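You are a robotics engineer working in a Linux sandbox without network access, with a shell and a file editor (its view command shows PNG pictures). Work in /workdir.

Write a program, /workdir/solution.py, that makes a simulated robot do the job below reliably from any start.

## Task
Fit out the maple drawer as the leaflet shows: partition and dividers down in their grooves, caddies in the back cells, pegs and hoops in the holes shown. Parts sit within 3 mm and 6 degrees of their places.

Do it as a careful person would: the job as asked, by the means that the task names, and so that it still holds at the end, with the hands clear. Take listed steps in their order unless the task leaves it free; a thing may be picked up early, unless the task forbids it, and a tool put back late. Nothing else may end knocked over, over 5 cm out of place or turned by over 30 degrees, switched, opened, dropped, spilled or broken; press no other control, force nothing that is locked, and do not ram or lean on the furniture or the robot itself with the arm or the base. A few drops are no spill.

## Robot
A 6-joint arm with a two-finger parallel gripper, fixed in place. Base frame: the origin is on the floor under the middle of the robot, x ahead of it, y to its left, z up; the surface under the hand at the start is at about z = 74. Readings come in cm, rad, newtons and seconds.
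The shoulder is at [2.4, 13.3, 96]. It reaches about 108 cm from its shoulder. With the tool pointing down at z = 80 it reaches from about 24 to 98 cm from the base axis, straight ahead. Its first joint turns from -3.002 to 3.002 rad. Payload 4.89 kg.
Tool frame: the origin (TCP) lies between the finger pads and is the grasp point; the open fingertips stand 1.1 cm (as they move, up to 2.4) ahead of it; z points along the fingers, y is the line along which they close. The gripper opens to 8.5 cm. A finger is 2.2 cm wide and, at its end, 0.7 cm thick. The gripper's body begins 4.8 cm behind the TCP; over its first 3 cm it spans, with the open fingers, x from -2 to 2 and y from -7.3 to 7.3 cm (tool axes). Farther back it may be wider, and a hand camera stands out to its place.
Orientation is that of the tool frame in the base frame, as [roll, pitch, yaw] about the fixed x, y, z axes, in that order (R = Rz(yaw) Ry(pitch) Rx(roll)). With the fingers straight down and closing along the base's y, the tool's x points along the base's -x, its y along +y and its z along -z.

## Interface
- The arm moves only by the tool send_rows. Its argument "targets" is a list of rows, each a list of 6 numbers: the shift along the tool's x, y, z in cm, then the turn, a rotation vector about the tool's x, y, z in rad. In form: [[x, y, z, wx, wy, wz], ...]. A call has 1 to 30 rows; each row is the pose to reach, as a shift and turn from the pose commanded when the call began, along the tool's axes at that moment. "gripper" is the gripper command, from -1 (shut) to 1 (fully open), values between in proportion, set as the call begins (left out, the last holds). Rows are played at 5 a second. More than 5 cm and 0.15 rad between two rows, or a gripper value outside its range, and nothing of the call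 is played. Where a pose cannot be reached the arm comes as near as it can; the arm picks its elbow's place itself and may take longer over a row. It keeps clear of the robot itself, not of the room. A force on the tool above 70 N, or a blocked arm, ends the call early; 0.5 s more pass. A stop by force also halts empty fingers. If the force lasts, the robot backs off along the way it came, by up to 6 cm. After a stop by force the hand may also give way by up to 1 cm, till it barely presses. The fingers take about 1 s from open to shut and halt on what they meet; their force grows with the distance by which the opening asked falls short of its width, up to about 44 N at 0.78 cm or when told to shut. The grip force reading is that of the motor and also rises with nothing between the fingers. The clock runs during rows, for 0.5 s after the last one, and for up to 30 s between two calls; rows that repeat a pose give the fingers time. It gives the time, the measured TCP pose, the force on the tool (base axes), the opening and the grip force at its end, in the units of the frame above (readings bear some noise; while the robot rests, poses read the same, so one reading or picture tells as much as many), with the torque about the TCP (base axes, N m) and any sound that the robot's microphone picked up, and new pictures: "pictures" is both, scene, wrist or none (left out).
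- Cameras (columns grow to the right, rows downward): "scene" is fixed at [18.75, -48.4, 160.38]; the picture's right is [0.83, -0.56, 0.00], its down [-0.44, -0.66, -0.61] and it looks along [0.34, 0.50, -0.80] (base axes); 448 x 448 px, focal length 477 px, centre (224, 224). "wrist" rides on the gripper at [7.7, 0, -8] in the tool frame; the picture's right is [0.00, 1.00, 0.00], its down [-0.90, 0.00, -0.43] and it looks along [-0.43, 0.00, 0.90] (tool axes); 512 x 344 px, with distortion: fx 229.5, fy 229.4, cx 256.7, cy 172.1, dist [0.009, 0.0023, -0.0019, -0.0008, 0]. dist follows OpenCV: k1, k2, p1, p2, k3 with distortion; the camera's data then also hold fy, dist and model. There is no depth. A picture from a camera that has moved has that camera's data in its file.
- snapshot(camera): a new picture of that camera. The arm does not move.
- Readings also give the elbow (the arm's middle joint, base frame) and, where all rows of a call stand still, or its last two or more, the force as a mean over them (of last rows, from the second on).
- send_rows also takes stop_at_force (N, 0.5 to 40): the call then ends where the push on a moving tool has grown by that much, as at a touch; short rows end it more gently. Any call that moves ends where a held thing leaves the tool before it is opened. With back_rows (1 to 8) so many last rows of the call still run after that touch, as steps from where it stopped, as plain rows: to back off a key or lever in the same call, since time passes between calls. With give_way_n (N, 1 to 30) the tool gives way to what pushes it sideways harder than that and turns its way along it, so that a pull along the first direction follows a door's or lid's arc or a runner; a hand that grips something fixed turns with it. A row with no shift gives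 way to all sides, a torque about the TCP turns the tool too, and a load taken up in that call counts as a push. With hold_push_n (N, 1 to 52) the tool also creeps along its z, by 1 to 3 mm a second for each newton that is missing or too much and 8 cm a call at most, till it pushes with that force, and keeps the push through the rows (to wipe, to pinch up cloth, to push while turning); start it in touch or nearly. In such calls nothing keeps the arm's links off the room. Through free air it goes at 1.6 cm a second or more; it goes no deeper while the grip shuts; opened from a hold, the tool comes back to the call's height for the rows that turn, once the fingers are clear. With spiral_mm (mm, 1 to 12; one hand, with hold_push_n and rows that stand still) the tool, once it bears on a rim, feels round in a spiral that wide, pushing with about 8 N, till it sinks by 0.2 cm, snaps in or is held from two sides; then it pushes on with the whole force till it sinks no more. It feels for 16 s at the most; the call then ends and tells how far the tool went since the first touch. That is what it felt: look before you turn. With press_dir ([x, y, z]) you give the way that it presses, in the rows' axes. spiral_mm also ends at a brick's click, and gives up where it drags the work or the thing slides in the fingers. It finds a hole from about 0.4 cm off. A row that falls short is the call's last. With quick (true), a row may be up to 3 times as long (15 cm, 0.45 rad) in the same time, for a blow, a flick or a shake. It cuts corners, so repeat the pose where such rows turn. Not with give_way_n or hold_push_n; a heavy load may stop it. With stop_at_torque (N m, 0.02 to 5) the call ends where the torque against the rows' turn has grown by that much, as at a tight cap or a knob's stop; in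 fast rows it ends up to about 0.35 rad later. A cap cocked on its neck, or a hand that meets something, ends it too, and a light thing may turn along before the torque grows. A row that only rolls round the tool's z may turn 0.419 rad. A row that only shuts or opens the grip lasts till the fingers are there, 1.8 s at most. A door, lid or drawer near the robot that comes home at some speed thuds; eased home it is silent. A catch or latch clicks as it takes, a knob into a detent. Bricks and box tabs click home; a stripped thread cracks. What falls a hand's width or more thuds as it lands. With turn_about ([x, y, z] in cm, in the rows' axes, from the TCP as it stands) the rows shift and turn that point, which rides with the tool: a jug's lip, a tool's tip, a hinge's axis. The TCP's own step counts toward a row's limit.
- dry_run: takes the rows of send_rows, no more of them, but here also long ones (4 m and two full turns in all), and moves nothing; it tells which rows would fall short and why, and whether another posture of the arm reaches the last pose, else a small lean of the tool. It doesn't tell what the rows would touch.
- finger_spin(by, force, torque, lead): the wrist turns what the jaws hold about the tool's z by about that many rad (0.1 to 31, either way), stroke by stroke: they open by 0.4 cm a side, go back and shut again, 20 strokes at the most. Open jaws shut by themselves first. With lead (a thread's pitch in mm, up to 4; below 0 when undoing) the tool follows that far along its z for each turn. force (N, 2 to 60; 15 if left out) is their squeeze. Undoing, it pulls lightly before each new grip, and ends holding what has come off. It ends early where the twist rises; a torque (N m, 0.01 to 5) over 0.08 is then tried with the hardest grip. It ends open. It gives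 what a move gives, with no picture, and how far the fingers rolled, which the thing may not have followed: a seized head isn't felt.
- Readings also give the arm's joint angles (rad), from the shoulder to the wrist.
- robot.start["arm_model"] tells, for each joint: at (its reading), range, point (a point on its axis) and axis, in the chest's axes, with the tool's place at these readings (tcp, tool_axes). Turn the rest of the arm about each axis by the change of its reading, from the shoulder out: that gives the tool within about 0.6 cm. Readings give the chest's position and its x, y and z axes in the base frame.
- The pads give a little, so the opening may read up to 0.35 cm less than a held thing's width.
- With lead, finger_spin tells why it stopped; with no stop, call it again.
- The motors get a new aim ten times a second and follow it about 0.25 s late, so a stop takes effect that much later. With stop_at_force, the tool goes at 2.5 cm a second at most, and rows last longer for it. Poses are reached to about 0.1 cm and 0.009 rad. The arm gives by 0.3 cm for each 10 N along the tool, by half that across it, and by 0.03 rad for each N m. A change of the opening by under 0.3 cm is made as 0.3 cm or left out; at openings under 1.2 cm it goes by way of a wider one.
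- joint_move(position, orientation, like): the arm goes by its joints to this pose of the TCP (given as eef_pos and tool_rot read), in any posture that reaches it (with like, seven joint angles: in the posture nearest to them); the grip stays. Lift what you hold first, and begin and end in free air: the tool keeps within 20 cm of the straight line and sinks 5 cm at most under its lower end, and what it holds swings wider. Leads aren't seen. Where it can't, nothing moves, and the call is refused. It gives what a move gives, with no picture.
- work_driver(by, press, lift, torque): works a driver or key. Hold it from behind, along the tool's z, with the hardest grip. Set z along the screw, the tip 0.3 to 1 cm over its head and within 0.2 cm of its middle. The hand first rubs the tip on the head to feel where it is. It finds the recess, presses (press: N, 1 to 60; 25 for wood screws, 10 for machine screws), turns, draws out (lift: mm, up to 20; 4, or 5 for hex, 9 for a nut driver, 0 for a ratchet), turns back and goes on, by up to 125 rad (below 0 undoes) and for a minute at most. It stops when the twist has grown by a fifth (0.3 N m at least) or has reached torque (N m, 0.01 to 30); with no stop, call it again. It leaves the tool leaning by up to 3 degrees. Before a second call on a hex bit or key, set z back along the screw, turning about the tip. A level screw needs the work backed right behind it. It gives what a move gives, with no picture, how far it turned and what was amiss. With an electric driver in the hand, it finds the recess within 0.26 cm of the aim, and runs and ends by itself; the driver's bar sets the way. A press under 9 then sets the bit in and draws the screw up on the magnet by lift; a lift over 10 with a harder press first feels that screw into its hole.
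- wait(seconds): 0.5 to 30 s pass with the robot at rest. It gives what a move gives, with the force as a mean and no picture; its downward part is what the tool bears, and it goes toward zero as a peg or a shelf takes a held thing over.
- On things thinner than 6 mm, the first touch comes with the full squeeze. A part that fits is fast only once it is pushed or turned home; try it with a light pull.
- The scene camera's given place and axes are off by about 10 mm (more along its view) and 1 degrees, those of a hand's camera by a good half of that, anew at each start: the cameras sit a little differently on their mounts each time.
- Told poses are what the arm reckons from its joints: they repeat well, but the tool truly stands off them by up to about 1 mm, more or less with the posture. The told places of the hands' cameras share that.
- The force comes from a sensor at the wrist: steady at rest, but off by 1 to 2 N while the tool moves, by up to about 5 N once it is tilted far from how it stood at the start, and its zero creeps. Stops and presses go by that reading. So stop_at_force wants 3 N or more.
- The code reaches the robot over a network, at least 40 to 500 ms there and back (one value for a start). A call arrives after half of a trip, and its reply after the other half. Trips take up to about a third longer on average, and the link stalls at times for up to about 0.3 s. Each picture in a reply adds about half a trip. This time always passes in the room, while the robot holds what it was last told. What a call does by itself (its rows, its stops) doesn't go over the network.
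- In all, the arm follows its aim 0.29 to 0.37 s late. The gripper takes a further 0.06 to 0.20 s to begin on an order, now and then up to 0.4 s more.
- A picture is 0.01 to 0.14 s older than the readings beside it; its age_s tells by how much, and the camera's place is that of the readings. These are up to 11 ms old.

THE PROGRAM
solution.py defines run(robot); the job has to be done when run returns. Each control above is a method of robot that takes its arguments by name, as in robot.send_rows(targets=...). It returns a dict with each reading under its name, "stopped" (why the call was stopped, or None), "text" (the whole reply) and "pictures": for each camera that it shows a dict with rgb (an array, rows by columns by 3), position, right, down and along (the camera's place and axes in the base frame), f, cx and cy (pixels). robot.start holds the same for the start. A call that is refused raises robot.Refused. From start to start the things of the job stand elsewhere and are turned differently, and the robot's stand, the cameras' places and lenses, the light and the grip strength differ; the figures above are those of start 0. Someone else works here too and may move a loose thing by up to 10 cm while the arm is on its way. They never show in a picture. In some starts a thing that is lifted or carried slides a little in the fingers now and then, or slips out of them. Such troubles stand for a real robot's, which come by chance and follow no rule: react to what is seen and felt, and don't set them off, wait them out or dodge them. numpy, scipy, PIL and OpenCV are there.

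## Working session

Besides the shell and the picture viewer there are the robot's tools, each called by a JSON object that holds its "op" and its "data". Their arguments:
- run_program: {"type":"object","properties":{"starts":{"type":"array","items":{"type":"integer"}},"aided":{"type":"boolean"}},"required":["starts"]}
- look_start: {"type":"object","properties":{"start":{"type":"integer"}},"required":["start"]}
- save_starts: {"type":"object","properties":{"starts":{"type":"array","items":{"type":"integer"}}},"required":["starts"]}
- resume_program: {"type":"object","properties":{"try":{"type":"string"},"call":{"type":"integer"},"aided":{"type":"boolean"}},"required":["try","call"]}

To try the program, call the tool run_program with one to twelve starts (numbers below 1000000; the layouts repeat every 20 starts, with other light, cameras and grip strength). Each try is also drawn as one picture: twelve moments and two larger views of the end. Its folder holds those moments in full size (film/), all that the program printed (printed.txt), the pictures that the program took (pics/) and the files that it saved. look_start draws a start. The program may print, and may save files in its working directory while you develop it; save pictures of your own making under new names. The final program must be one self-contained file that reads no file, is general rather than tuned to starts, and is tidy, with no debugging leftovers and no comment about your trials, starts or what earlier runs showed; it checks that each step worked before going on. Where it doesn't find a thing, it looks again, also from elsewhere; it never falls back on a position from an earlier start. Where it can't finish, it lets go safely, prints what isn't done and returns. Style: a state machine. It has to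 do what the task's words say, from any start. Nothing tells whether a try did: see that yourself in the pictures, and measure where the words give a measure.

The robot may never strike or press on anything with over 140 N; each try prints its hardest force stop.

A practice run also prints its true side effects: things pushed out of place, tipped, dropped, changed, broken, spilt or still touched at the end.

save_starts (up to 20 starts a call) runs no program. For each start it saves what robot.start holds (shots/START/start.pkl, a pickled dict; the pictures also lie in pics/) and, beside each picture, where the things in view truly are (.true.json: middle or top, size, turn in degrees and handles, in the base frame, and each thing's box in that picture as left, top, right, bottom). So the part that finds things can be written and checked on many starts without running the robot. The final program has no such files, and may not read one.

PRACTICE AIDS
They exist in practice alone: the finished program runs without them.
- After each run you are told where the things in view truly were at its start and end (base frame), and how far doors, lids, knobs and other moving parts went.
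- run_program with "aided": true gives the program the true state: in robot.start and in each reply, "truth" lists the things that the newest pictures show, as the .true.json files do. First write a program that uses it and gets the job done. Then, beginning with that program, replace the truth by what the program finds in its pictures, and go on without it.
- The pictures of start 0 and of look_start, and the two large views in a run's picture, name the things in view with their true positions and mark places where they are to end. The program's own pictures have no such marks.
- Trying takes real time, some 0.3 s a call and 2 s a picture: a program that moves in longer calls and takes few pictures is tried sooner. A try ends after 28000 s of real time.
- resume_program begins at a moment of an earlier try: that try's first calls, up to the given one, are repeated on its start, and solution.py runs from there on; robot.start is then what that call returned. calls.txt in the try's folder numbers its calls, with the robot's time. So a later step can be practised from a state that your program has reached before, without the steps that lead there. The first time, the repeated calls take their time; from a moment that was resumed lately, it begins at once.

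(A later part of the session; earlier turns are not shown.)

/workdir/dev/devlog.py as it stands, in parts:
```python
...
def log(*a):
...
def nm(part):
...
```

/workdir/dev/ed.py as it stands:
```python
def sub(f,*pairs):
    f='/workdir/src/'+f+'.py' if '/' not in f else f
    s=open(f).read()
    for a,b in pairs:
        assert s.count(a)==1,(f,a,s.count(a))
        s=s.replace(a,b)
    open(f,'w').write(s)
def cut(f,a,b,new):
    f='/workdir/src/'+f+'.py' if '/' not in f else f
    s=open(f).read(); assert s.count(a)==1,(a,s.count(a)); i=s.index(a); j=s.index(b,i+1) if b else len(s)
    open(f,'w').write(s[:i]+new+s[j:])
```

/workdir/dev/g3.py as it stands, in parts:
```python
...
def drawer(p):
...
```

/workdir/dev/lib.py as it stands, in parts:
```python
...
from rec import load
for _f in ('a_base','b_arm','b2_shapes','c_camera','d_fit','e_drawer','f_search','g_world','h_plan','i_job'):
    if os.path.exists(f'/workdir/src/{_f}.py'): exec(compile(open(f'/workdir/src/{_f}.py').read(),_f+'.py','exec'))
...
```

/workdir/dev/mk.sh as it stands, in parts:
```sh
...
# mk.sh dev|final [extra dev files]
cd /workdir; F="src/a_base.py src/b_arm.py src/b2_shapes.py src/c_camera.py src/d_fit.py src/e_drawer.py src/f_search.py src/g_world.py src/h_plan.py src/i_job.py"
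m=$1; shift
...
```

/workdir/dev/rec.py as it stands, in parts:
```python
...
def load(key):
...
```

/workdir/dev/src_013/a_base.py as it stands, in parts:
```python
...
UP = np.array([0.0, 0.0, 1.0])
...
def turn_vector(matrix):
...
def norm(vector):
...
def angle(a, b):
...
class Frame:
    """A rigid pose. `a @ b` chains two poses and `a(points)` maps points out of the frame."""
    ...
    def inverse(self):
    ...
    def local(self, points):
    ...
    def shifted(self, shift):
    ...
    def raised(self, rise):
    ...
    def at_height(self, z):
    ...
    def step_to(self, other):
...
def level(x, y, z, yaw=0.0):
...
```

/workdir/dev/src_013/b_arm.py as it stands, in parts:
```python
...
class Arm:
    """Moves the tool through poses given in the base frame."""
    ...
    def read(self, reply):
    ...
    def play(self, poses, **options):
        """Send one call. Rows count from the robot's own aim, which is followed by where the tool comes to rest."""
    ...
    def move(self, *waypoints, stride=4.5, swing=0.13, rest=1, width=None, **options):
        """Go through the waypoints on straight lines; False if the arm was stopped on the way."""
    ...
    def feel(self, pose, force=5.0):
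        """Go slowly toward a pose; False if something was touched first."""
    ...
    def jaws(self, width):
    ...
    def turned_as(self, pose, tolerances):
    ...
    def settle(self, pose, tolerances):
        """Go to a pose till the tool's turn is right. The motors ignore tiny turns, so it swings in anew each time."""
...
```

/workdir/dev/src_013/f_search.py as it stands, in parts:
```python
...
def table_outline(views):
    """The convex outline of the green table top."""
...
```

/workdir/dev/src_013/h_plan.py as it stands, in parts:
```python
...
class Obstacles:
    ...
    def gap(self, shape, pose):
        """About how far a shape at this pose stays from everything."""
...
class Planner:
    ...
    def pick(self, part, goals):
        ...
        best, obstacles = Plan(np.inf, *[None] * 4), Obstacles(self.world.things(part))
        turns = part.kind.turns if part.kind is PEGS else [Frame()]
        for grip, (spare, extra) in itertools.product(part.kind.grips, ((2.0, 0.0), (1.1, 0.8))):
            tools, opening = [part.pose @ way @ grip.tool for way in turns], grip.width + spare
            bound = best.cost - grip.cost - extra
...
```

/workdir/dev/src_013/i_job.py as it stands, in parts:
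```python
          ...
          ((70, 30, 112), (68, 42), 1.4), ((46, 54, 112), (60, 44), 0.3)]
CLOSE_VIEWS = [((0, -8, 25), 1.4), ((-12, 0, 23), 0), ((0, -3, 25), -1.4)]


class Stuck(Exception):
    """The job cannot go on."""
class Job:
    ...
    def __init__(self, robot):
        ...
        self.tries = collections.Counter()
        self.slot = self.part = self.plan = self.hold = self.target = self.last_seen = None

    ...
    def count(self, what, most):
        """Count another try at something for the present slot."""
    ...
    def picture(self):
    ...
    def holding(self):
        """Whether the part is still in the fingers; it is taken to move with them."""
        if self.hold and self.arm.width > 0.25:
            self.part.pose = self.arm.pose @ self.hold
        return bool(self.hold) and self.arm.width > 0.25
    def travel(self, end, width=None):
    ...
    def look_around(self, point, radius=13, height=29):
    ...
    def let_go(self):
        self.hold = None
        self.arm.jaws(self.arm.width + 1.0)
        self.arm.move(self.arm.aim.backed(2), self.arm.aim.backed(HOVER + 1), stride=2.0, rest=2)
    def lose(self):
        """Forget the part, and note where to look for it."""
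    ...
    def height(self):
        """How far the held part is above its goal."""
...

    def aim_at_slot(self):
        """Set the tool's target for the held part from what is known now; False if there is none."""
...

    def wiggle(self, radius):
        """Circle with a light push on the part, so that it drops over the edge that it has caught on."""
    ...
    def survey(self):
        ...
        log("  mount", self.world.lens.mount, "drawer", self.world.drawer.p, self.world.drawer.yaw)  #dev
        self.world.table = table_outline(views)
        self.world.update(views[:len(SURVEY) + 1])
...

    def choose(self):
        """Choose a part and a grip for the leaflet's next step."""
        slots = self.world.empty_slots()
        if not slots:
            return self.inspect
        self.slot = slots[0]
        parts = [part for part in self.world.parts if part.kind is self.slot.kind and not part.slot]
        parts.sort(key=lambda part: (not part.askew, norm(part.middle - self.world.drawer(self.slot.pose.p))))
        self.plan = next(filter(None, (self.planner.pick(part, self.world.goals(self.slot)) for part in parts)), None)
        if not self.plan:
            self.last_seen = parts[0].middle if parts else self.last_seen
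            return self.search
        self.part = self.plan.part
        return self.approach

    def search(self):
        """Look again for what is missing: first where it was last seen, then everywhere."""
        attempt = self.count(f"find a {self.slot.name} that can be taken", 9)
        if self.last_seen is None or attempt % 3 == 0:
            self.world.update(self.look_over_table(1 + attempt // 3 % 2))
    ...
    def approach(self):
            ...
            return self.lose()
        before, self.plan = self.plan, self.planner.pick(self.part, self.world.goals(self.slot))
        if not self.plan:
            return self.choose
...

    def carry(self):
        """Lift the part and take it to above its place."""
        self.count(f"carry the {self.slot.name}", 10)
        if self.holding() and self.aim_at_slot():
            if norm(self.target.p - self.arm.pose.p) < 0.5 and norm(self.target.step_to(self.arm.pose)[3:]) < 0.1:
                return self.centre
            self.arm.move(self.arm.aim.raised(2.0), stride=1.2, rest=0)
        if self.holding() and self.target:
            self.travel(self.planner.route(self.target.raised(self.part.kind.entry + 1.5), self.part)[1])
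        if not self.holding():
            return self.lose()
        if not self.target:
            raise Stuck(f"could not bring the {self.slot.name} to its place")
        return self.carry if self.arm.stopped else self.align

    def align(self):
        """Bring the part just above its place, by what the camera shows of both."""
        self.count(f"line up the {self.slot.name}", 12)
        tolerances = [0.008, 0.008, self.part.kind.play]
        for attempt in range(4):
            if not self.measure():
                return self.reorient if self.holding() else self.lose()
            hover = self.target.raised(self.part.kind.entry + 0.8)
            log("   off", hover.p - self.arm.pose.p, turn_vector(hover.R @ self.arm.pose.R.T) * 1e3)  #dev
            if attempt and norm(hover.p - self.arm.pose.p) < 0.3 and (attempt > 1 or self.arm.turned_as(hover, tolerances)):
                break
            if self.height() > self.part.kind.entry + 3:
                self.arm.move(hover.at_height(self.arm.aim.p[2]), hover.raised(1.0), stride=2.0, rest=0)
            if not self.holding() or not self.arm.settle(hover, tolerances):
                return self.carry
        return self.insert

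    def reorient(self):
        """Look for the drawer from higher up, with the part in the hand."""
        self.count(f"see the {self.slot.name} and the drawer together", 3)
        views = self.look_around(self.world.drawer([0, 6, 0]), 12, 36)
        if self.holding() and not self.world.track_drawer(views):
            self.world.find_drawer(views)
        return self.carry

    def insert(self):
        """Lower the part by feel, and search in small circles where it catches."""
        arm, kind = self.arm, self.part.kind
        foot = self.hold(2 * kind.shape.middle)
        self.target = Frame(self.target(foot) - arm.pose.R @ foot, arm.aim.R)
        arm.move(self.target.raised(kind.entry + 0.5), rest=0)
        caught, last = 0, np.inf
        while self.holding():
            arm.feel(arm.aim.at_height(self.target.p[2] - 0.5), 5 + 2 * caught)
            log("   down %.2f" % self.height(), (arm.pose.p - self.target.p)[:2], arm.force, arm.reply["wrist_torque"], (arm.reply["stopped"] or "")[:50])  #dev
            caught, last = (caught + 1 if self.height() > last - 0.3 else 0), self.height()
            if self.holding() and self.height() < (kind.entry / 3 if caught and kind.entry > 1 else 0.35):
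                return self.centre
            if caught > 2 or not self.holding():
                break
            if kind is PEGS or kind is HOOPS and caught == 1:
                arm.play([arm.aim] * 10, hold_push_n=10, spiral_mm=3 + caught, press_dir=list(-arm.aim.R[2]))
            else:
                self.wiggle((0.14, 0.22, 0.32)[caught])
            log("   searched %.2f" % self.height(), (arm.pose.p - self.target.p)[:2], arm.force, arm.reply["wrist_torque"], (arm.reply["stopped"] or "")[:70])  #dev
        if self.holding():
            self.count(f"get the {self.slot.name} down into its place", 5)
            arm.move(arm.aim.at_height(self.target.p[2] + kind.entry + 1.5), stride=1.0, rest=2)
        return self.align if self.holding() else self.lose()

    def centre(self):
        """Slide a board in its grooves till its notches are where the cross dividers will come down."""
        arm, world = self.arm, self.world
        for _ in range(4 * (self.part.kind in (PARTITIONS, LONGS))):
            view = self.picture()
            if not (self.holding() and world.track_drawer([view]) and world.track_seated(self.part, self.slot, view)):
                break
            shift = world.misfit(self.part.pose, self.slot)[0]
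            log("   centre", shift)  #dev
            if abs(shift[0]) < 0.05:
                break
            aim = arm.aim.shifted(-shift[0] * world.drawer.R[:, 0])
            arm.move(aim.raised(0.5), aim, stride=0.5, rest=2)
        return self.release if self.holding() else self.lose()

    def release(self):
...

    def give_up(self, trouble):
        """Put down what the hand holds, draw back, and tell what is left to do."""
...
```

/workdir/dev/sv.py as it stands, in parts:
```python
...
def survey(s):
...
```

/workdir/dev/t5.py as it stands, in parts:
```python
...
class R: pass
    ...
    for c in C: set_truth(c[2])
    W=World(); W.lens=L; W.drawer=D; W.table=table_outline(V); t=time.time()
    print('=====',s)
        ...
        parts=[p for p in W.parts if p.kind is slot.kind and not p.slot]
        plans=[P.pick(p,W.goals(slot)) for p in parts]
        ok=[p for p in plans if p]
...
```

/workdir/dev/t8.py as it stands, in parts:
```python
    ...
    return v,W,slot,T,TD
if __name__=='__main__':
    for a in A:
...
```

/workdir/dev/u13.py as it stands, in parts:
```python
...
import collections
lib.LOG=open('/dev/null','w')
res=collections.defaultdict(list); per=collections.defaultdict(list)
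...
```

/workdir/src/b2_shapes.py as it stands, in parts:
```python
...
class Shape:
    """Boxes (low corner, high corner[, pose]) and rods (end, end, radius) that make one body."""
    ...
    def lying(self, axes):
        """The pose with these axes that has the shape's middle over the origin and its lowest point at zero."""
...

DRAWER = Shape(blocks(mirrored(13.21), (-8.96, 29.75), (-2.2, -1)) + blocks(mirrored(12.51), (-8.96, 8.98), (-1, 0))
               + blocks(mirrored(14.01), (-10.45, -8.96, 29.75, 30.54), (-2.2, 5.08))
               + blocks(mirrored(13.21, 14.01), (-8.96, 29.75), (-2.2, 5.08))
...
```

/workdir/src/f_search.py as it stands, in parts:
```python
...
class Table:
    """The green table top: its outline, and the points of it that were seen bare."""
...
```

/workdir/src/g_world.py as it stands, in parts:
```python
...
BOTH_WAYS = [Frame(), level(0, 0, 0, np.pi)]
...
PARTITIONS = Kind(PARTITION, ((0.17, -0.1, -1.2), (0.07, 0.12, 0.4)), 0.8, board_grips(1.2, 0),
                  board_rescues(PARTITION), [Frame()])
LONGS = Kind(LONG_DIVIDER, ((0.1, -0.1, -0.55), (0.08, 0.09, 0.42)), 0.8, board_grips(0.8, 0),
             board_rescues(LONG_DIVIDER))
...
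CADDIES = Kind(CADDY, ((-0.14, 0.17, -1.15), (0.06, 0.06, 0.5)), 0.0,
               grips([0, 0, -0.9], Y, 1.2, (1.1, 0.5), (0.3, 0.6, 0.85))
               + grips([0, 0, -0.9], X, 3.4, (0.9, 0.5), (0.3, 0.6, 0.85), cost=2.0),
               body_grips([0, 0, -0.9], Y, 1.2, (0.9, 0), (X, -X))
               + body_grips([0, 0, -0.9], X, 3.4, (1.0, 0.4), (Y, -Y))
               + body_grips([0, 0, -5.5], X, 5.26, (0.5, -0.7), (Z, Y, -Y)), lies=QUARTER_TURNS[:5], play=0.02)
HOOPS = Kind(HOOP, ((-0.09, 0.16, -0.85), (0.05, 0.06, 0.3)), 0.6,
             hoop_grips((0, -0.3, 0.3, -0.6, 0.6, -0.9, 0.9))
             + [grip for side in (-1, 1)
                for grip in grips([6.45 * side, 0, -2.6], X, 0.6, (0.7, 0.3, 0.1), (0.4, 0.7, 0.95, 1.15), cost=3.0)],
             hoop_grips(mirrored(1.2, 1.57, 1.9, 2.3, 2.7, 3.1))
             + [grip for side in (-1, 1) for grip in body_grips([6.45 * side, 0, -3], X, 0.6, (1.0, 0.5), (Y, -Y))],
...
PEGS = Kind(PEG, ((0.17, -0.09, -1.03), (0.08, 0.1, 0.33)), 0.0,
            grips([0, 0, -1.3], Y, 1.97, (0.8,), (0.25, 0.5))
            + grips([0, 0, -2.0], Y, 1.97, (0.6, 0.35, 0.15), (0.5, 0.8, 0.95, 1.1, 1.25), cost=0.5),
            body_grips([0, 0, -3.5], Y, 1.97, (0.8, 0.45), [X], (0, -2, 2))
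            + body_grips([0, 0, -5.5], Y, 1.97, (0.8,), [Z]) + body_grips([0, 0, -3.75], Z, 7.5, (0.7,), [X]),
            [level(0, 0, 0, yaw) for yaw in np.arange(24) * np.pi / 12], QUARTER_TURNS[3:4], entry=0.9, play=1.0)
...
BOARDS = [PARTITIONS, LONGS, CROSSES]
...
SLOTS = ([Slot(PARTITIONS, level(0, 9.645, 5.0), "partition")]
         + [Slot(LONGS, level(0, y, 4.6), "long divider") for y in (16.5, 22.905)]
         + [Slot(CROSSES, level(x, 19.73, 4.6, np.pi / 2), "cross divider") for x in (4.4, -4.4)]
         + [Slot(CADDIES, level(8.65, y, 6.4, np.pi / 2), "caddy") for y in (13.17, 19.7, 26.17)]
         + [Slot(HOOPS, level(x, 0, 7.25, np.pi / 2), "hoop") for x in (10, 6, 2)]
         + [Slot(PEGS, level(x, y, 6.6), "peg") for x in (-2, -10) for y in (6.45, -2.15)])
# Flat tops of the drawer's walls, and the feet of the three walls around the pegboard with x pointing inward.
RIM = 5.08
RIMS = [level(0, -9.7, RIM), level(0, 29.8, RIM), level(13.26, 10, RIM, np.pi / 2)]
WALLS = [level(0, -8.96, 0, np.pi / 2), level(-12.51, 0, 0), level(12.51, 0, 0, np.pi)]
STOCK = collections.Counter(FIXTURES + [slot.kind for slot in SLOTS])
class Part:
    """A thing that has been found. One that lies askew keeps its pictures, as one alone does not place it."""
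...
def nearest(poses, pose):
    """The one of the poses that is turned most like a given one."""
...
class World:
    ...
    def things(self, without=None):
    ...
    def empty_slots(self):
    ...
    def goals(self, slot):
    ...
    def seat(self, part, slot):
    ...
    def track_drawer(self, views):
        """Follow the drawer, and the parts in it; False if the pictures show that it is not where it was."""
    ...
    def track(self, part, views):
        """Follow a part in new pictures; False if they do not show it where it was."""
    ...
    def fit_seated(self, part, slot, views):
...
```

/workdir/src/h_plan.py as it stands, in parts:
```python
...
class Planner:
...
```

```bash
cd /workdir && python - <<'E'
import sys; sys.path[:0]=['dev']
from ed import *
sub('b2_shapes',
('''DRAWER = Shape(''','''RIM = 5.08
DRAWER = Shape('''))
s=open('src/b2_shapes.py').read().replace(', 5.08))',', RIM))'); open('src/b2_shapes.py','w').write(s)
sub('g_world',('RIM = 5.08\n',''))
sub('i_job',
('''CLOSE_VIEWS = [((0, -8, 25), 1.4), ((-12, 0, 23), 0), ((0, -3, 25), -1.4)]
''','''CLOSE_VIEWS = [((0, -8, 25), 1.4), ((-12, 0, 23), 0), ((0, -3, 25), -1.4)]
WIGGLES = (0.14, 0.22, 0.32)
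'''),
('self.slot = self.part = self.plan = self.hold = self.target = self.last_seen = None','self.slot = self.part = self.plan = self.aside = self.hold = self.target = self.last_seen = None'),
('''        if self.hold and self.arm.width > 0.25:
            self.part.pose''','''        if self.hold:
            self.part.pose'''),
('self.arm.jaws(self.arm.width + 1.0)','self.arm.jaws(min(self.arm.width + 1.0, WIDEST))'),
('self.world.table = table_outline(views)','self.world.table = Table(views)'),
)
cut('i_job','    def aim_at_slot(self','    def wiggle(','''    def goals(self):
        return self.aside or self.world.goals(self.slot)

    def aim_at(self, goals):
        """Set the tool's target for the held part from what is known now; False if there is none."""
        self.hold = self.arm.pose.inverse() @ self.part.pose
        self.target = self.planner.place(self.part, self.hold, self.arm.width, goals)[1]
        return bool(self.target)

    def measure(self):
        """Look at the held part and the drawer together; False if either is not as expected."""
        view = self.picture()
        return (self.holding() and self.world.track_held(self.part, view) and self.world.track_drawer([view])
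                and (self.aim_at([nearest(self.goals(), self.part.pose)]) or self.aim_at(self.goals())))

''')
cut('i_job','    def choose(self','    def search(','''    def choose(self):
        """Choose a part and a grip for the leaflet's next step. Fallen parts come first, as they may lie on others."""
        slots = self.world.empty_slots()
        if not slots:
            return self.inspect
        self.slot, goals = slots[0], self.world.goals(slots[0])
        parts = [part for part in self.world.parts if part.kind is self.slot.kind and not part.slot]
        parts.sort(key=lambda part: norm(part.middle - goals[0].p))
        for askew, direct, self.part in itertools.product((True, False), (True, False), parts):
            if self.part.askew == askew:
                self.plan, self.aside = ((self.planner.pick(self.part, goals, self.part.kind.grips), None) if direct
                                         else self.planner.detour(self.part, goals))
                log("   chose", askew, direct, self.part.middle, self.part.pose.R[2], bool(self.plan), len(self.aside or []))  #dev
                if self.plan:
                    return self.approach
        self.last_seen = parts[0].middle if parts else self.last_seen
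        return self.search

''')
sub('i_job',
('''        before, self.plan = self.plan, self.planner.pick(self.part, self.world.goals(self.slot))
''','''        grips = self.part.kind.all_grips if self.aside else self.part.kind.grips
        before, self.plan = self.plan, self.planner.pick(self.part, self.goals(), grips)
'''),
('''        turns = part.kind.turns if part.kind is PEGS else [Frame()]
        step = min((arm.pose.step_to(part.pose @ way @ self.plan.grip.tool) for way in turns), key=norm)
''','''        step = min((arm.pose.step_to(part.pose @ way @ self.plan.grip.tool) for way in part.kind.sames), key=norm)
'''))
cut('i_job','    def carry(self','    def reorient(','''    def carry(self):
        """Lift the part and take it to above its goal."""
        self.count(f"carry the {self.slot.name}", 16)
        if self.holding() and self.aim_at(self.goals()):
            step = self.arm.pose.step_to(self.target)
            if not self.aside and norm(step[:2]) < 0.5 and abs(step[2]) < 1.5 and norm(step[3:]) < 0.1:
                return self.insert
            self.arm.move(self.arm.aim.raised(2.0), stride=1.2, rest=0)
        if self.holding() and self.target:
            self.travel(self.planner.route(self.target.raised(self.part.kind.entry + 2.5), self.part)[1])
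        if not self.holding():
            return self.lose()
        if not self.target:
            raise Stuck(f"could not bring the {self.slot.name} to its place")
        return self.carry if self.arm.stopped else self.set_aside if self.aside else self.align

    def set_aside(self):
        """Put the part down by feel, to take it anew with a better grip."""
        arm, part = self.arm, self.part
        self.measure()
        if self.holding() and self.target:
            arm.move(self.target.at_height(arm.aim.p[2]), self.target.raised(2.5), stride=2.0, rest=0)
            arm.feel(self.target.raised(-1.0), 4)
            log("   aside %.2f" % self.height(), part.pose.R[2], arm.force, (arm.reply["stopped"] or "")[:50])  #dev
        if not self.holding():
            return self.lose()
        self.let_go()
        part.views = [self.picture()]
        return self.choose if self.world.track(part, part.views) else self.lose()

    def align(self):
        """Bring the part just above its place, by what the camera shows of both."""
        self.count(f"line up the {self.slot.name}", 12)
        tolerances = [0.008, 0.008, self.part.kind.play]
        for attempt in range(4):
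            if not self.measure():
                return self.reorient if self.holding() else self.lose()
            hover = self.target.raised(self.part.kind.entry + 1.2)
            log("   off", hover.p - self.arm.pose.p, turn_vector(hover.R @ self.arm.pose.R.T) * 1e3)  #dev
            near = norm(hover.p - self.arm.pose.p) < 0.3
            if attempt and near and (attempt > 1 or self.arm.turned_as(hover, tolerances)):
                break
            if self.height() > self.part.kind.entry + 3.5:
                self.arm.move(hover.at_height(self.arm.aim.p[2]), hover.raised(1.0), stride=2.0, rest=0)
            if not self.holding() or not self.arm.settle(hover, tolerances):
                return self.carry
        return self.insert

''')
cut('i_job','    def insert(self','    def give_up(','''    def insert(self):
        """Lower the part by feel, and search in small circles where it catches."""
        arm, kind = self.arm, self.part.kind
        attempt = self.count(f"get the {self.slot.name} down into its place", 7)
        foot = self.hold(kind.shape.foot)
        self.target = Frame(self.target(foot) - arm.pose.R @ foot, arm.aim.R)
        arm.move(self.target.raised(min(self.height(), kind.entry + 0.7)), rest=0)
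        if kind in BOARDS and attempt > 1 and self.height() > kind.entry:
            arm.move(self.target.raised(kind.entry), stride=0.3, rest=2)
            self.wiggle(WIGGLES[(attempt - 2) % 3])
        for caught in range(4):
            arm.feel(arm.aim.at_height(self.target.p[2] - 0.5), 4 + 2 * caught)
            log("   down %.2f" % self.height(), (arm.pose.p - self.target.p)[:2], arm.force, arm.reply["wrist_torque"], (arm.reply["stopped"] or "")[:50])  #dev
            if not self.holding():
                return self.lose()
            if self.height() < (1.5 if kind.entry > 1.5 else 0.28 if caught < 3 else 0.65):
                return self.centre
            if caught == 3 or kind in BOARDS and self.height() > 3.6:
                break
            if kind is PEGS or kind is HOOPS and caught == 1:
                arm.play([arm.aim] * 10, hold_push_n=10, spiral_mm=3 + caught, press_dir=list(-arm.aim.R[2]))
            else:
                self.wiggle(WIGGLES[caught])
            log("   searched %.2f" % self.height(), (arm.pose.p - self.target.p)[:2], arm.force, arm.reply["wrist_torque"], (arm.reply["stopped"] or "")[:70])  #dev
        arm.move(arm.aim.at_height(self.target.p[2] + kind.entry + 3), stride=1.0, rest=2)
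        return self.lose() if not self.holding() else self.straighten if kind in BOARDS else self.align

    def straighten(self):
        """Press a board that has caught, and so may have swung in the fingers, lightly onto the drawer's flat rim."""
        arm, part = self.arm, self.part
        rims = [self.world.drawer @ rim.raised(part.shape.size[2]) @ way for rim in RIMS for way in BOTH_WAYS]
        if self.aim_at(rims) and arm.move(self.target.raised(3.0), stride=3.0):
            arm.feel(self.target.raised(-2.0), 12)
            arm.move(arm.aim.raised(-0.2), rest=3)
            log("   on rim %.2f" % self.height(), arm.force, (arm.reply["stopped"] or "")[:50])  #dev
            if self.holding():
                self.hold = arm.pose.inverse() @ part.pose.at_height(rims[0].p[2] - 0.1)
        return self.carry

    def centre(self):
        """Slide a board in its grooves till its notches are where the cross dividers will come down."""
        arm, world = self.arm, self.world
        for _ in range(4 * (self.part.kind in (PARTITIONS, LONGS))):
            views = [self.picture()]
            if not (self.holding() and world.track_drawer(views)):
                break
            shift = world.drawer.local(world.fit_seated(self.part, self.slot, views).p)[0]
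            log("   centre %.2f" % shift)  #dev
            if abs(shift) < 0.05:
                break
            aim = arm.aim.shifted(-np.clip(shift, -0.25, 0.25) * world.drawer.R[:, 0])
            arm.move(aim.raised(0.5), aim, stride=0.5, rest=2)
        return self.release if self.holding() else self.lose()

    def release(self):
        """Let go, back off, and check that the part sits in its place."""
        self.let_go()
        views = [self.picture()]
        self.world.track_drawer(views)
        if not self.world.sits(self.part, self.slot, views):
            return self.lose()
        self.world.seat(self.part, self.slot)
        return self.choose

    def inspect(self):
        """Look at the finished drawer from three sides, and go back to whatever is out of place."""
        self.count("get all parts to stay in their places", 3)
        middle = self.world.drawer([0, 9, 0])
        self.world.update(self.look_around(middle, 12, 31), middle)
        if self.world.empty_slots():
            return self.choose
        print("All parts sit in their places.")
        return None

''')
E
grep -n "aim_at_slot\|misfit\|track_seated\|table_outline" src/*.py; sed -i 's/W.table=table_outline(V)/W.table=Table(V)/; s/P.pick(p,W.goals(slot))/P.pick(p,W.goals(slot),slot.kind.grips)/' dev/t5.py; python dev/t5.py 40 49 55 2>&1 | cut -c1-220
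```

```text
src/e_drawer.py:19:    def misfit(x):
src/e_drawer.py:26:    best = least_squares(misfit, start, loss="soft_l1", f_scale=0.3).x
src/e_drawer.py:27:    misfit(best)
===== 40
   drawer edges [ 0.01 -0.01  1.02] sup 0.85 n 2084 [24, 18, 18, 0, 0, 0, 0, 19, 24] [-0.01  0.01 -1.16]
  find leaflet False 0.54,0.72/0.0* 0.50,0.75/0.0
  find board False 0.83,0.70/0.0 0.83,0.70/0.0 0.50,0.55/0.0 0.48,0.51/0.0
  find partition False 0.78,0.60/0.1 0.53,0.45/3.1 0.42,0.38/3.3 0.39,0.23/8.9
  find long False 0.81,0.61/0.1 0.72,0.75/0.1 0.47,0.63/3.1 0.43,0.61/5.6
  find long False 0.78,0.75/0.1 0.51,0.63/3.1 0.46,0.61/5.6
  find cross False 0.87,0.65/0.1 0.65,0.82/0.1 0.64,0.56/2.2 0.49,0.71/1.3
  find cross False 0.77,0.79/0.1 0.54,0.66/1.3 0.48,0.22/6.8 0.40,0.27/4.9
  find caddy False 0.68,0.80/0.1 0.69,0.73/0.1 0.64,0.78/0.2 0.41,0.55/1.4
  find caddy False 0.69,0.73/0.1 0.65,0.78/0.2 0.41,0.55/1.4 0.37,0.52/1.3
  find caddy False 0.65,0.78/0.2 0.37,0.52/1.3
  find hoop False 0.75,0.93/0.1 0.65,0.92/0.2 0.65,0.87/0.1
  find hoop False 0.65,0.92/0.2 0.67,0.87/0.1
  find hoop False 0.67,0.87/0.1
  find peg False 0.84,0.93/0.1 0.82,0.81/0.1 0.80,0.79/0.2 0.81,0.78/0.1
  find peg False 0.82,0.81/0.1 0.80,0.79/0.2 0.81,0.78/0.1
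  find peg False 0.80,0.79/0.2 0.81,0.78/0.1
  find peg False 0.81,0.78/0.1
t 25.634113788604736 [0, 0, 0, 0, 0, 0, 0, 0]
partition 1 1 cost 0.02 [ 0.    0.   -0.02] open 3.2 lean 0.00 0.00 roll 0.51 0.03 [52.47 41.06 80.72] t 0.0
long divider 2 2 cost 0.26 [ 0.    0.   -0.01] open 2.8 lean 0.00 0.00 roll 0.57 0.17 [52.5  45.25 80.33] t 0.0
long divider 1 1 cost 0.28 [ 0.    0.   -0.01] open 2.8 lean 0.00 0.00 roll 0.62 0.29 [52.49 49.45 80.33] t 0.0
cross divider 2 2 cost 1.39 [-1.3   0.   -0.01] open 2.8 lean 0.00 0.00 roll 0.68 -1.38 [51.2  53.65 80.34] t 0.1
cross divider 1 1 cost 1.14 [ 1.3   0.   -0.01] open 2.8 lean 0.00 0.00 roll 0.73 -1.35 [51.21 57.85 80.34] t 0.1
caddy 3 3 cost 0.46 [0.   0.   0.38] open 3.2 lean 0.00 0.00 roll 0.91 -1.49 [ 37.78 -11.44  81.79] t 0.0
caddy 2 2 cost 0.41 [0.   0.   0.38] open 3.2 lean 0.00 0.00 roll 0.72 -1.38 [ 41.28 -18.87  81.77] t 0.0
caddy 1 1 cost 0.48 [0.   0.   0.38] open 3.2 lean 0.00 0.00 roll 0.95 -1.27 [ 42.06 -30.05  81.81] t 0.0
hoop 3 3 cost 1.18 [0.   0.   1.02] open 3.4299999999999997 lean 0.00 0.00 roll 1.04 1.42 [ 65.87 -19.01  83.73] t 0.1
hoop 2 2 cost 0.44 [0.   0.   1.02] open 3.4299999999999997 lean 0.00 0.00 roll 1.01 1.41 [ 60.89 -19.04  83.73] t 0.0
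hoop 1 1 cost 0.43 [0.   0.   1.02] open 3.4299999999999997 lean 0.00 0.00 roll 0.95 1.40 [ 55.88 -19.03  83.74] t 0.0
peg 4 4 cost 1.26 [-0.38  0.    0.2 ] open 3.9699999999999998 lean 0.25 0.25 roll -0.31 -1.74 [33.01  2.08 81.71] t 2.4
peg 3 3 cost 0.01 [0.   0.   0.25] open 3.9699999999999998 lean 0.00 0.00 roll -0.33 -0.24 [ 69.68 -18.74  81.73] t 1.9
peg 2 2 cost 1.03 [0.   0.   0.25] open 3.9699999999999998 lean 0.00 0.00 roll -0.31 -0.05 [ 74.5  -25.98  81.74] t 2.6
peg 1 1 cost 8.17 [-1.58  0.   -0.47] open 3.9699999999999998 lean 0.77 0.80 roll -2.69 0.11 [ 57.72 -36.68  76.56] t 2.0
===== 49
   drawer edges [ 0.   -0.01  0.78] sup 0.87 n 2592 [24, 18, 24, 0, 2, 8, 0, 24, 24] [-0.01  0.01 -0.96]
  find leaflet False 0.83,0.69/0.0 0.74,0.68/0.0 0.52,0.71/0.0
  find board False 0.80,0.74/0.0 0.80,0.68/0.0 0.52,0.55/0.0 0.52,0.53/0.0
  find partition False 0.73,0.84/0.0 0.50,0.60/1.8 0.47,0.50/3.7 0.42,0.53/4.0
  find long False 0.75,0.80/0.1 0.72,0.77/0.1 0.41,0.34/5.1
  find long False 0.72,0.77/0.1
  find cross False 0.83,0.49/0.1 0.69,0.53/0.0 0.62,0.36/2.0 0.50,0.43/1.0
  find cross False 0.69,0.53/0.0 0.50,0.43/1.0 0.44,0.38/3.2 0.43,0.22/3.8
  find caddy False 0.68,0.77/0.1 0.67,0.81/0.0 0.63,0.80/0.1
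  find caddy False 0.66,0.81/0.0 0.63,0.80/0.1
  find caddy False 0.63,0.80/0.1
  find hoop False 0.65,0.95/0.1 0.62,0.95/0.1 0.57,0.99/0.1
  find hoop False 0.63,0.95/0.1 0.57,0.99/0.1
  find hoop False 0.59,0.99/0.1
  find peg False 0.83,0.92/0.1 0.81,0.92/0.1 0.81,0.91/0.1 0.66,0.84/0.7
  find peg False 0.81,0.92/0.1 0.81,0.91/0.1 0.66,0.84/0.7 0.45,0.23/4.1
  find peg False 0.81,0.91/0.1 0.66,0.84/0.7 0.45,0.23/4.1
  find peg False 0.66,0.84/0.7 0.41,-1.00/4.1
t 25.74469232559204 [0, 0, 0, 0, 0, 0, 0, 0]
partition 1 1 cost 0.01 [ 0.    0.   -0.02] open 3.2 lean 0.00 0.00 roll 0.37 -0.07 [62.47 36.1  80.75] t 0.0
long divider 2 2 cost 0.26 [ 0.    0.   -0.01] open 2.8 lean 0.00 0.00 roll 0.43 0.06 [62.44 40.29 80.38] t 0.0
long divider 1 1 cost 0.25 [ 0.    0.   -0.01] open 2.8 lean 0.00 0.00 roll 0.48 0.17 [62.44 44.48 80.39] t 0.0
cross divider 2 2 cost 1.41 [-1.3   0.   -0.01] open 2.8 lean 0.00 0.00 roll 0.54 -1.49 [61.18 48.68 80.38] t 0.1
cross divider 1 1 cost 1.15 [-1.3   0.   -0.01] open 2.8 lean 0.00 0.00 roll 0.59 -1.47 [61.16 52.86 80.39] t 0.0
caddy 3 3 cost 0.45 [0.   0.   0.38] open 3.2 lean 0.00 0.00 roll 0.92 -1.57 [ 50.16 -16.45  81.77] t 0.0
caddy 2 2 cost 0.33 [0.   0.   0.38] open 3.2 lean 0.00 0.00 roll 0.18 -1.47 [ 47.86 -29.49  81.76] t 0.0
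caddy 1 1 cost 0.35 [0.   0.   0.38] open 3.2 lean 0.00 0.00 roll 0.30 -1.38 [ 48.99 -39.01  81.77] t 0.0
hoop 3 3 cost 0.60 [0.   0.   1.02] open 3.4299999999999997 lean 0.00 0.00 roll 1.02 1.37 [ 71.03 -23.97  83.73] t 0.0
hoop 2 2 cost 0.43 [0.   0.   1.02] open 3.4299999999999997 lean 0.00 0.00 roll 0.98 1.36 [ 66.   -23.96  83.73] t 0.0
hoop 1 1 cost 0.44 [0.   0.   1.02] open 3.4299999999999997 lean 0.00 0.00 roll 1.06 1.34 [ 76.01 -23.97  83.74] t 0.0
peg 4 4 cost 0.55 [0.   0.   0.25] open 3.9699999999999998 lean 0.00 0.00 roll -0.07 -1.44 [83.72 -7.08 81.73] t 2.7
peg 3 3 cost 7.90 [-1.79  0.   -0.72] open 3.9699999999999998 lean 0.62 0.95 roll 0.96 0.91 [ 73.86 -35.97  76.76] t 2.9
peg 2 2 cost 1.04 [0.   0.   0.25] open 3.9699999999999998 lean 0.00 0.00 roll -0.69 -0.15 [ 58.12 -39.29  81.74] t 0.8
peg 1 1 cost 0.02 [0.   0.   0.25] open 3.9699999999999998 lean 0.00 0.00 roll -0.63 -0.34 [ 63.46 -41.31  81.73] t 0.0
===== 55
   drawer edges [-0.01  0.    0.39] sup 0.89 n 2483 [24, 15, 12, 0, 0, 7, 0, 24, 24] [ 0.01 -0.01 -0.31]
  find leaflet False 0.85,0.66/0.0 0.52,0.73/0.0 0.36,0.41/0.0 0.40,0.30/0.0
  find board False 0.72,0.80/0.0 0.72,0.73/0.0 0.47,0.47/0.0 0.43,0.54/0.0
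  find partition False 0.78,0.75/0.1 0.52,0.54/3.0 0.44,0.34/6.4 0.46,0.10/8.1
  find long False 0.84,0.71/0.1* 0.74,0.76/0.0 0.60,0.63/3.1* 0.64,0.51/2.7*
  find long False 0.74,0.76/0.0
  find cross False 0.73,0.66/0.0 0.56,0.77/0.0 0.50,0.46/2.2 0.51,0.20/3.1
  find cross False 0.78,0.71/0.0 0.52,0.40/2.6
  find caddy False 0.71,0.79/0.1 0.65,0.74/0.1 0.66,0.69/0.1
  find caddy False 0.65,0.74/0.1 0.66,0.69/0.1
  find caddy False 0.66,0.69/0.1
  find hoop False 0.69,0.96/0.1 0.62,0.95/0.1 0.58,0.93/0.1
  find hoop False 0.62,0.95/0.1 0.58,0.93/0.1
  find hoop False 0.60,0.93/0.1
  find peg False 0.79,0.96/0.1 0.86,0.79/0.1 0.75,0.86/0.1 0.60,0.51/0.1
  find peg False 0.86,0.79/0.1 0.75,0.86/0.1 0.60,0.51/0.1
  find peg False 0.75,0.86/0.1 0.60,0.51/0.1
  find peg False 0.60,0.51/0.1
t 24.567160606384277 [0, 0, 0, 0, 0, 0, 0, 0]
partition 1 1 cost 0.02 [ 0.    0.   -0.02] open 3.2 lean 0.00 0.00 roll 0.50 0.04 [62.51 46.06 80.73] t 0.0
long divider 2 2 cost 0.22 [ 0.    0.   -0.01] open 2.8 lean 0.00 0.00 roll 0.55 0.16 [62.49 50.27 80.36] t 0.0
long divider 1 1 cost 0.10 [ 0.    0.   -0.01] open 2.8 lean 0.07 0.00 roll 0.58 0.26 [62.49 54.44 80.4 ] t 0.0
cross divider 2 2 cost 1.41 [-1.3   0.   -0.01] open 2.8 lean 0.00 0.00 roll 0.65 -1.39 [61.22 58.68 80.37] t 0.1
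cross divider 1 1 cost 1.15 [-1.3   0.   -0.01] open 2.8 lean 0.00 0.00 roll 0.69 -1.37 [61.23 62.89 80.38] t 0.0
caddy 3 3 cost 0.28 [0.   0.   0.38] open 3.2 lean 0.00 0.00 roll -0.51 -1.48 [89.93 -6.47 81.79] t 0.0
caddy 2 2 cost 0.44 [0.   0.   0.38] open 3.2 lean 0.00 0.00 roll 0.91 -1.39 [ 46.29 -14.45  81.77] t 0.0
caddy 1 1 cost 0.30 [0.   0.   0.38] open 3.2 lean 0.00 0.00 roll 0.23 -1.30 [ 67.94 -33.27  81.77] t 0.0
hoop 3 3 cost 0.61 [0.   0.   1.02] open 3.4299999999999997 lean 0.00 0.00 roll 1.18 1.47 [ 76.   -14.03  83.75] t 0.0
hoop 2 2 cost 0.45 [0.   0.   1.02] open 3.4299999999999997 lean 0.00 0.00 roll 1.16 1.46 [ 71.   -14.04  83.73] t 0.0
hoop 1 1 cost 0.44 [0.   0.   1.02] open 3.4299999999999997 lean 0.00 0.00 roll 1.12 1.45 [ 65.99 -14.04  83.74] t 0.0
peg 4 4 cost 0.55 [0.   0.   0.25] open 3.9699999999999998 lean 0.00 0.00 roll -0.33 -1.32 [ 56.76 -13.46  81.74] t 2.5
peg 3 3 cost 0.01 [0.   0.   0.25] open 3.9699999999999998 lean 0.00 0.00 roll -0.29 -0.17 [82.   -5.82 81.74] t 2.4
peg 2 2 cost 1.04 [0.   0.   0.25] open 3.9699999999999998 lean 0.00 0.00 roll -0.56 -0.01 [ 49.39 -28.47  81.75] t 3.0
peg 1 1 cost 8.38 [-1.79  0.   -0.72] open 3.9699999999999998 lean 0.62 0.95 roll -2.02 0.37 [ 65.12 -30.29  76.76] t 2.4
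```

```bash
cd /workdir && cat > dev/t10.py <<'E'
from sv import *
import time,lib,copy
lib.LOG=open('/dev/null','w')
class R: pass
rng=np.random.default_rng(int(sys.argv[1]))
def world(s):
    f=f'/workdir/dev/w_{s}.pkl'
    C,L,V,D,T=survey(s); W=World(); W.lens=L; W.drawer=D; W.table=Table(V)
    K=list(STOCK)
    if not os.path.exists(f):
        W.update(V[:9]); pickle.dump(([(K.index(p.kind),p.pose.p,p.pose.R) for p in W.parts],W.rack.p,W.rack.R),open(f,'wb'))
    ps,rp,rR=pickle.load(open(f,'rb')); W.parts=[Part(K[k],Frame(p,R_)) for k,p,R_ in ps]; W.rack=Frame(rp,rR)
    r=R(); r.start=C[0][2]; return W,Planner(Arm(r),W)
def lean(t): return '%.2f'%angle(t.R[:,2],-UP)
if __name__=='__main__':
  for s in map(int,sys.argv[2:]):
    W,P=world(s); print('==',s,W.drawer.p,'%.2f'%W.drawer.yaw)
    for n,slot in enumerate(SLOTS):
        part=min([p for p in W.parts if p.kind is slot.kind and not p.slot],key=lambda p:norm(p.middle-W.drawer.p))
        if n in (0,1,3,4,5,8,10,12):
            home=part.pose; O=Obstacles(W.things(part)); k=part.kind
            f=rng.uniform(0,1)*(rng.uniform()<.5); c=part.middle*(1-f)+W.drawer(slot.pose.p)*f
            for t in range(200):
                xy=c[:2]+rng.normal(size=2)*(3+t*.05); yaw=home.yaw+rng.normal()*.4 if k in BOARDS else rng.uniform(0,7)
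                ax=k.lies[rng.integers(k is CADDIES,len(k.lies))]
                pose=level(*xy,74,yaw)@k.shape.lying(ax)
                z=[z for z in (0,.8,1.5,2.3,2.22) if O.gap(k.shape,pose.raised(z+.05))>0.01]
                if z: break
            part.pose=pose.raised(z[0]); t=time.time(); out=[]
            for step in range(4):
                pl=P.pick(part,W.goals(slot),k.grips); goals=W.goals(slot); aside=None
                if not pl: pl,aside=P.detour(part,goals)
                if not pl: out.append('NONE'); break
                c_,e=P.place(part,pl.grip.tool.inverse(),pl.grip.width,aside or goals)
                part.pose=e@pl.grip.tool.inverse()
                out.append('%s w%.1f c%.1f %s>%s'%('aside(%d)'%len(aside) if aside else 'direct',pl.grip.width,pl.cost,lean(pl.pick),lean(e))+(' '+str(W.drawer.local(part.middle).round()) if aside else ''))
                if not aside: break
            print(nm(part),xy.round(),z[0],' | '.join(out),'t %.0f'%(time.time()-t),flush=True)
        part.pose=W.goals(slot)[0]; part.slot=slot
E
(python dev/t10.py 1 40 41 42 43 44 > dev/o1.txt 2>&1 & python dev/t10.py 2 45 46 47 48 49 > dev/o2.txt 2>&1; wait); cat dev/o1.txt dev/o2.txt
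```

```text
Still running in the background as job /tmp/bash_jobs.1000/9ce2c82f3b3b (pid 6365).
```

```bash
cd /workdir && cat dev/o1.txt dev/o2.txt
```

```text
== 40 [53.42  4.94 76.22] -0.00
partition [52. 41.] 2.3 NONE t 3
long [52. 41.] 2.3 aside(10) w5.6 c8.1 0.35>1.12 [-13.   0.  13.] | direct w0.8 c4.4 0.87>0.70 t 2
cross [50. 50.] 2.3 aside(10) w5.6 c5.4 0.35>1.12 [-12.   0.  10.] | direct w0.8 c7.3 0.87>0.70 t 3
cross [48. 59.] 2.3 aside(10) w5.6 c5.1 0.50>0.97 [-12.   0.  10.] | direct w0.8 c7.4 1.22>0.35 t 3
caddy [60.  8.] 2.3 aside(38) w1.2 c1.8 0.00>0.00 [-13. -51.   0.] | direct w1.2 c4.9 0.72>0.85 t 3
hoop [ 58. -15.] 1.5 aside(16) w0.6 c4.6 0.00>0.00 [-11. -49.  -1.] | aside(16) w0.6 c4.4 0.00>0.00 [-11. -49.  -1.] | aside(16) w0.6 c4.4 0.00>0.00 [-11. -49.  -1.] | aside(16) w0.6 c4.4 0.00>0.00 [-11. -49.  -1.] t 31
hoop [ 66. -16.] 1.5 aside(16) w0.6 c4.4 0.00>0.00 [-11. -49.  -1.] | aside(16) w0.6 c4.4 0.00>0.00 [-11. -49.  -1.] | aside(16) w0.6 c4.4 0.00>0.00 [-11. -49.  -1.] | aside(16) w0.6 c4.4 0.00>0.00 [-11. -49.  -1.] t 32
peg [ 65. -18.] 1.5 direct w2.0 c8.5 0.62>0.95 t 2
== 41 [53.5   4.91 76.22] 0.00
partition [53. 13.] 2.3 aside(10) w6.0 c6.1 0.35>1.12 [-13.   0.  13.] | direct w1.2 c4.6 1.22>0.35 t 2
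long [43. 44.] 2.3 aside(10) w5.6 c6.8 0.50>0.97 [-13.  -0.  13.] | direct w0.8 c4.5 0.87>0.70 t 2
cross [54. 41.] 2.3 aside(10) w5.6 c9.1 0.20>1.27 [-12.  -0.  10.] | direct w0.8 c7.3 0.87>0.70 t 4
cross [48. 43.] 2.3 aside(10) w5.6 c5.9 0.50>0.97 [-12.  -0.  10.] | direct w0.8 c7.3 0.87>0.70 t 4
caddy [ 45. -20.] 0.8 aside(42) w1.2 c1.1 0.00>0.00 [-19.  52.   0.] | direct w1.2 c5.0 0.72>0.85 t 3
hoop [ 53. -16.] 1.5 aside(20) w0.6 c4.4 0.00>0.00 [-12. -49.  -1.] | aside(20) w0.6 c4.4 0.00>0.00 [-12. -49.  -1.] | aside(20) w0.6 c4.4 0.00>0.00 [-12. -49.  -1.] | aside(20) w0.6 c4.4 0.00>0.00 [-12. -49.  -1.] t 37
hoop [56.  7.] 2.3 aside(20) w0.6 c4.3 0.00>0.00 [-12. -49.  -1.] | aside(20) w0.6 c4.4 0.00>0.00 [-12. -49.  -1.] | aside(20) w0.6 c4.4 0.00>0.00 [-12. -49.  -1.] | aside(20) w0.6 c4.4 0.00>0.00 [-12. -49.  -1.] t 37
peg [56. -0.] 2.3 NONE t 46
== 42 [62.3  -0.49 76.22] 0.00
partition [61. 35.] 2.3 NONE t 3
long [60. 38.] 2.3 aside(12) w5.6 c6.5 0.20>1.27 [-13.  -0.  13.] | direct w0.8 c4.5 0.87>0.70 t 2
cross [62. 44.] 2.3 aside(12) w5.6 c4.9 0.50>0.97 [-12.   0.  10.] | direct w0.8 c7.5 1.22>0.35 t 4
cross [51. 37.] 2.3 aside(12) w5.6 c7.2 0.20>1.27 [-12.   0.  10.] | direct w0.8 c7.3 0.87>0.70 t 3
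caddy [ 53. -19.] 0 aside(40) w1.2 c1.1 0.00>0.00 [-16.  53.   0.] | direct w1.2 c5.0 0.72>0.85 t 3
hoop [ 67. -23.] 1.5 aside(24) w0.6 c4.6 0.00>0.00 [-16.  53.  -1.] | aside(24) w0.6 c4.4 0.00>0.00 [-16.  53.  -1.] | aside(24) w0.6 c4.4 0.00>0.00 [-16.  53.  -1.] | aside(24) w0.6 c4.4 0.00>0.00 [-16.  53.  -1.] t 40
hoop [ 69. -23.] 1.5 aside(24) w0.6 c4.5 0.00>0.00 [-16.  53.  -1.] | aside(24) w0.6 c4.4 0.00>0.00 [-16.  53.  -1.] | aside(24) w0.6 c4.4 0.00>0.00 [-16.  53.  -1.] | aside(24) w0.6 c4.4 0.00>0.00 [-16.  53.  -1.] t 41
peg [ 53. -16.] 0 direct w2.0 c8.5 0.62>0.95 t 3
== 43 [56.67 -0.75 76.22] 0.01
partition [64. 35.] 2.3 NONE t 2
long [61. 35.] 2.3 aside(15) w5.6 c5.5 0.00>0.00 [-13. -51.  -2.] | aside(12) w5.6 c7.0 0.35>1.12 [-13.   0.  13.] | direct w0.8 c4.5 0.87>0.70 t 4
cross [58. 48.] 2.3 NONE t 5
cross [53. 41.] 2.3 aside(10) w5.6 c7.0 0.35>1.12 [-12.   0.  10.] | direct w0.8 c7.5 1.22>0.35 t 4
caddy [75. 10.] 0 aside(44) w1.2 c4.4 0.25>0.25 [-15.  53.   0.] | direct w1.2 c4.5 0.72>0.85 t 4
hoop [ 60. -19.] 1.5 aside(24) w0.6 c4.4 0.00>0.00 [-15.  53.  -1.] | aside(24) w0.6 c4.4 0.00>0.00 [-15.  53.  -1.] | aside(24) w0.6 c4.4 0.00>0.00 [-15.  53.  -1.] | aside(24) w0.6 c4.4 0.00>0.00 [-15.  53.  -1.] t 44
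hoop [ 73. -25.] 1.5 aside(24) w0.6 c3.2 0.00>0.00 [-15.  53.  -1.] | aside(24) w0.6 c4.4 0.00>0.00 [-15.  53.  -1.] | aside(24) w0.6 c4.4 0.00>0.00 [-15.  53.  -1.] | aside(24) w0.6 c4.4 0.00>0.00 [-15.  53.  -1.] t 45
peg [63. -3.] 2.3 NONE t 51
== 45 [67.09 10.25 76.22] -0.03
partition [68. 45.] 2.3 NONE t 3
long [67. 47.] 2.3 aside(10) w5.6 c7.5 0.20>1.27 [-13.  -0.  13.] | direct w0.8 c4.4 0.87>0.70 t 2
cross [65. 54.] 2.3 aside(10) w5.6 c5.3 0.50>0.97 [-12.   0.  10.] | direct w0.8 c7.2 0.87>0.70 t 3
cross [66. 67.] 2.3 aside(10) w5.6 c4.8 0.50>0.97 [-12.   0.  10.] | direct w0.8 c7.4 1.22>0.35 t 3
caddy [56. -8.] 0 aside(32) w5.3 c6.3 0.50>1.07 [-19.  38.   1.] | direct w1.2 c0.3 0.00>0.00 t 3
hoop [ 65. -17.] 1.5 aside(24) w0.6 c4.4 0.00>0.00 [ -2. -50.  -1.] | aside(24) w0.6 c4.4 0.00>0.00 [ -2. -50.  -1.] | aside(24) w0.6 c4.4 0.00>0.00 [ -2. -50.  -1.] | aside(24) w0.6 c4.4 0.00>0.00 [ -2. -50.  -1.] t 39
hoop [75. -8.] 1.5 aside(24) w0.6 c4.4 0.00>0.00 [ -2. -50.  -1.] | aside(24) w0.6 c4.4 0.00>0.00 [ -2. -50.  -1.] | aside(24) w0.6 c4.4 0.00>0.00 [ -2. -50.  -1.] | aside(24) w0.6 c4.4 0.00>0.00 [ -2. -50.  -1.] t 41
peg [72. 11.] 2.3 NONE t 45
== 46 [61.28 -0.59 76.22] -0.01
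partition [64. 34.] 2.3 NONE t 3
long [66. 37.] 2.3 aside(12) w5.6 c7.0 0.50>0.97 [-13.   0.  13.] | direct w0.8 c4.4 0.87>0.70 t 2
cross [53. 48.] 2.3 aside(10) w5.6 c6.8 0.50>0.97 [-12.  -0.  10.] | direct w0.8 c7.5 1.22>0.35 t 4
cross [63. 54.] 2.3 aside(10) w5.6 c7.0 0.35>1.12 [-12.  -0.  10.] | direct w0.8 c7.3 0.87>0.70 t 3
caddy [ 41. -15.] 0 aside(80) w3.4 c2.5 0.00>0.00 [-21.  52.   1.] | aside(44) w3.4 c5.2 0.50>1.07 [-21.  52.   1.] | direct w1.2 c0.4 0.00>0.00 t 6
hoop [ 60. -28.] 1.5 aside(24) w0.6 c4.4 0.00>0.00 [-21.  52.  -1.] | aside(24) w0.6 c4.4 0.00>0.00 [-21.  52.  -1.] | aside(24) w0.6 c4.4 0.00>0.00 [-21.  52.  -1.] | aside(24) w0.6 c4.4 0.00>0.00 [-21.  52.  -1.] t 43
hoop [ 70. -27.] 1.5 aside(24) w0.6 c4.4 0.00>0.00 [-21.  52.  -1.] | aside(24) w0.6 c4.4 0.00>0.00 [-21.  52.  -1.] | aside(24) w0.6 c4.4 0.00>0.00 [-21.  52.  -1.] | aside(24) w0.6 c4.4 0.00>0.00 [-21.  52.  -1.] t 45
peg [ 82. -18.] 0 direct w2.0 c7.9 0.62>0.95 t 3
== 47 [63.53 -0.1  76.22] -0.00
partition [68. 35.] 2.3 NONE t 3
long [57. 40.] 2.3 NONE t 3
cross [65. 46.] 2.3 aside(12) w5.6 c6.5 0.35>1.12 [-12.   0.  10.] | direct w0.8 c7.5 1.22>0.35 t 4
cross [67. 39.] 2.3 aside(12) w5.6 c5.5 0.50>0.97 [-12.   0.  10.] | direct w0.8 c7.5 1.22>0.35 t 4
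caddy [ 58. -15.] 1.5 aside(38) w5.3 c8.7 0.50>1.07 [-15. -52.   1.] | direct w1.2 c0.3 0.00>0.00 t 3
hoop [ 72. -16.] 1.5 aside(24) w0.6 c4.5 0.00>0.00 [-18.  52.  -1.] | aside(24) w0.6 c4.4 0.00>0.00 [-18.  52.  -1.] | aside(24) w0.6 c4.4 0.00>0.00 [-18.  52.  -1.] | aside(24) w0.6 c4.4 0.00>0.00 [-18.  52.  -1.] t 42
hoop [68. -1.] 2.3 aside(24) w0.6 c4.3 0.00>0.00 [-18.  52.  -1.] | aside(24) w0.6 c4.4 0.00>0.00 [-18.  52.  -1.] | aside(24) w0.6 c4.4 0.00>0.00 [-18.  52.  -1.] | aside(24) w0.6 c4.4 0.00>0.00 [-18.  52.  -1.] t 40
peg [69. -1.] 2.3 NONE t 50
== 48 [70.31 15.2  76.22] -3.13
partition [71. 30.] 2.3 NONE t 2
long [74. 33.] 2.3 aside(10) w5.6 c6.7 0.35>1.12 [13. -0. 13.] | direct w0.8 c4.4 0.87>0.70 t 1
cross [68. 10.] 2.3 NONE t 4
cross [74. 53.] 2.3 aside(10) w5.6 c4.8 0.50>0.97 [12.  0. 10.] | direct w0.8 c6.9 0.87>0.70 t 3
caddy [ 51. -10.] 0 direct w1.2 c4.7 0.72>0.85 t 0
hoop [ 77. -34.] 2.3 aside(32) w0.6 c3.1 0.00>0.00 [ 15. -26.  -1.] | aside(32) w0.6 c4.3 0.00>0.00 [ 15. -26.  -1.] | aside(32) w0.6 c4.3 0.00>0.00 [ 15. -26.  -1.] | aside(32) w0.6 c4.3 0.00>0.00 [ 15. -26.  -1.] t 50
```

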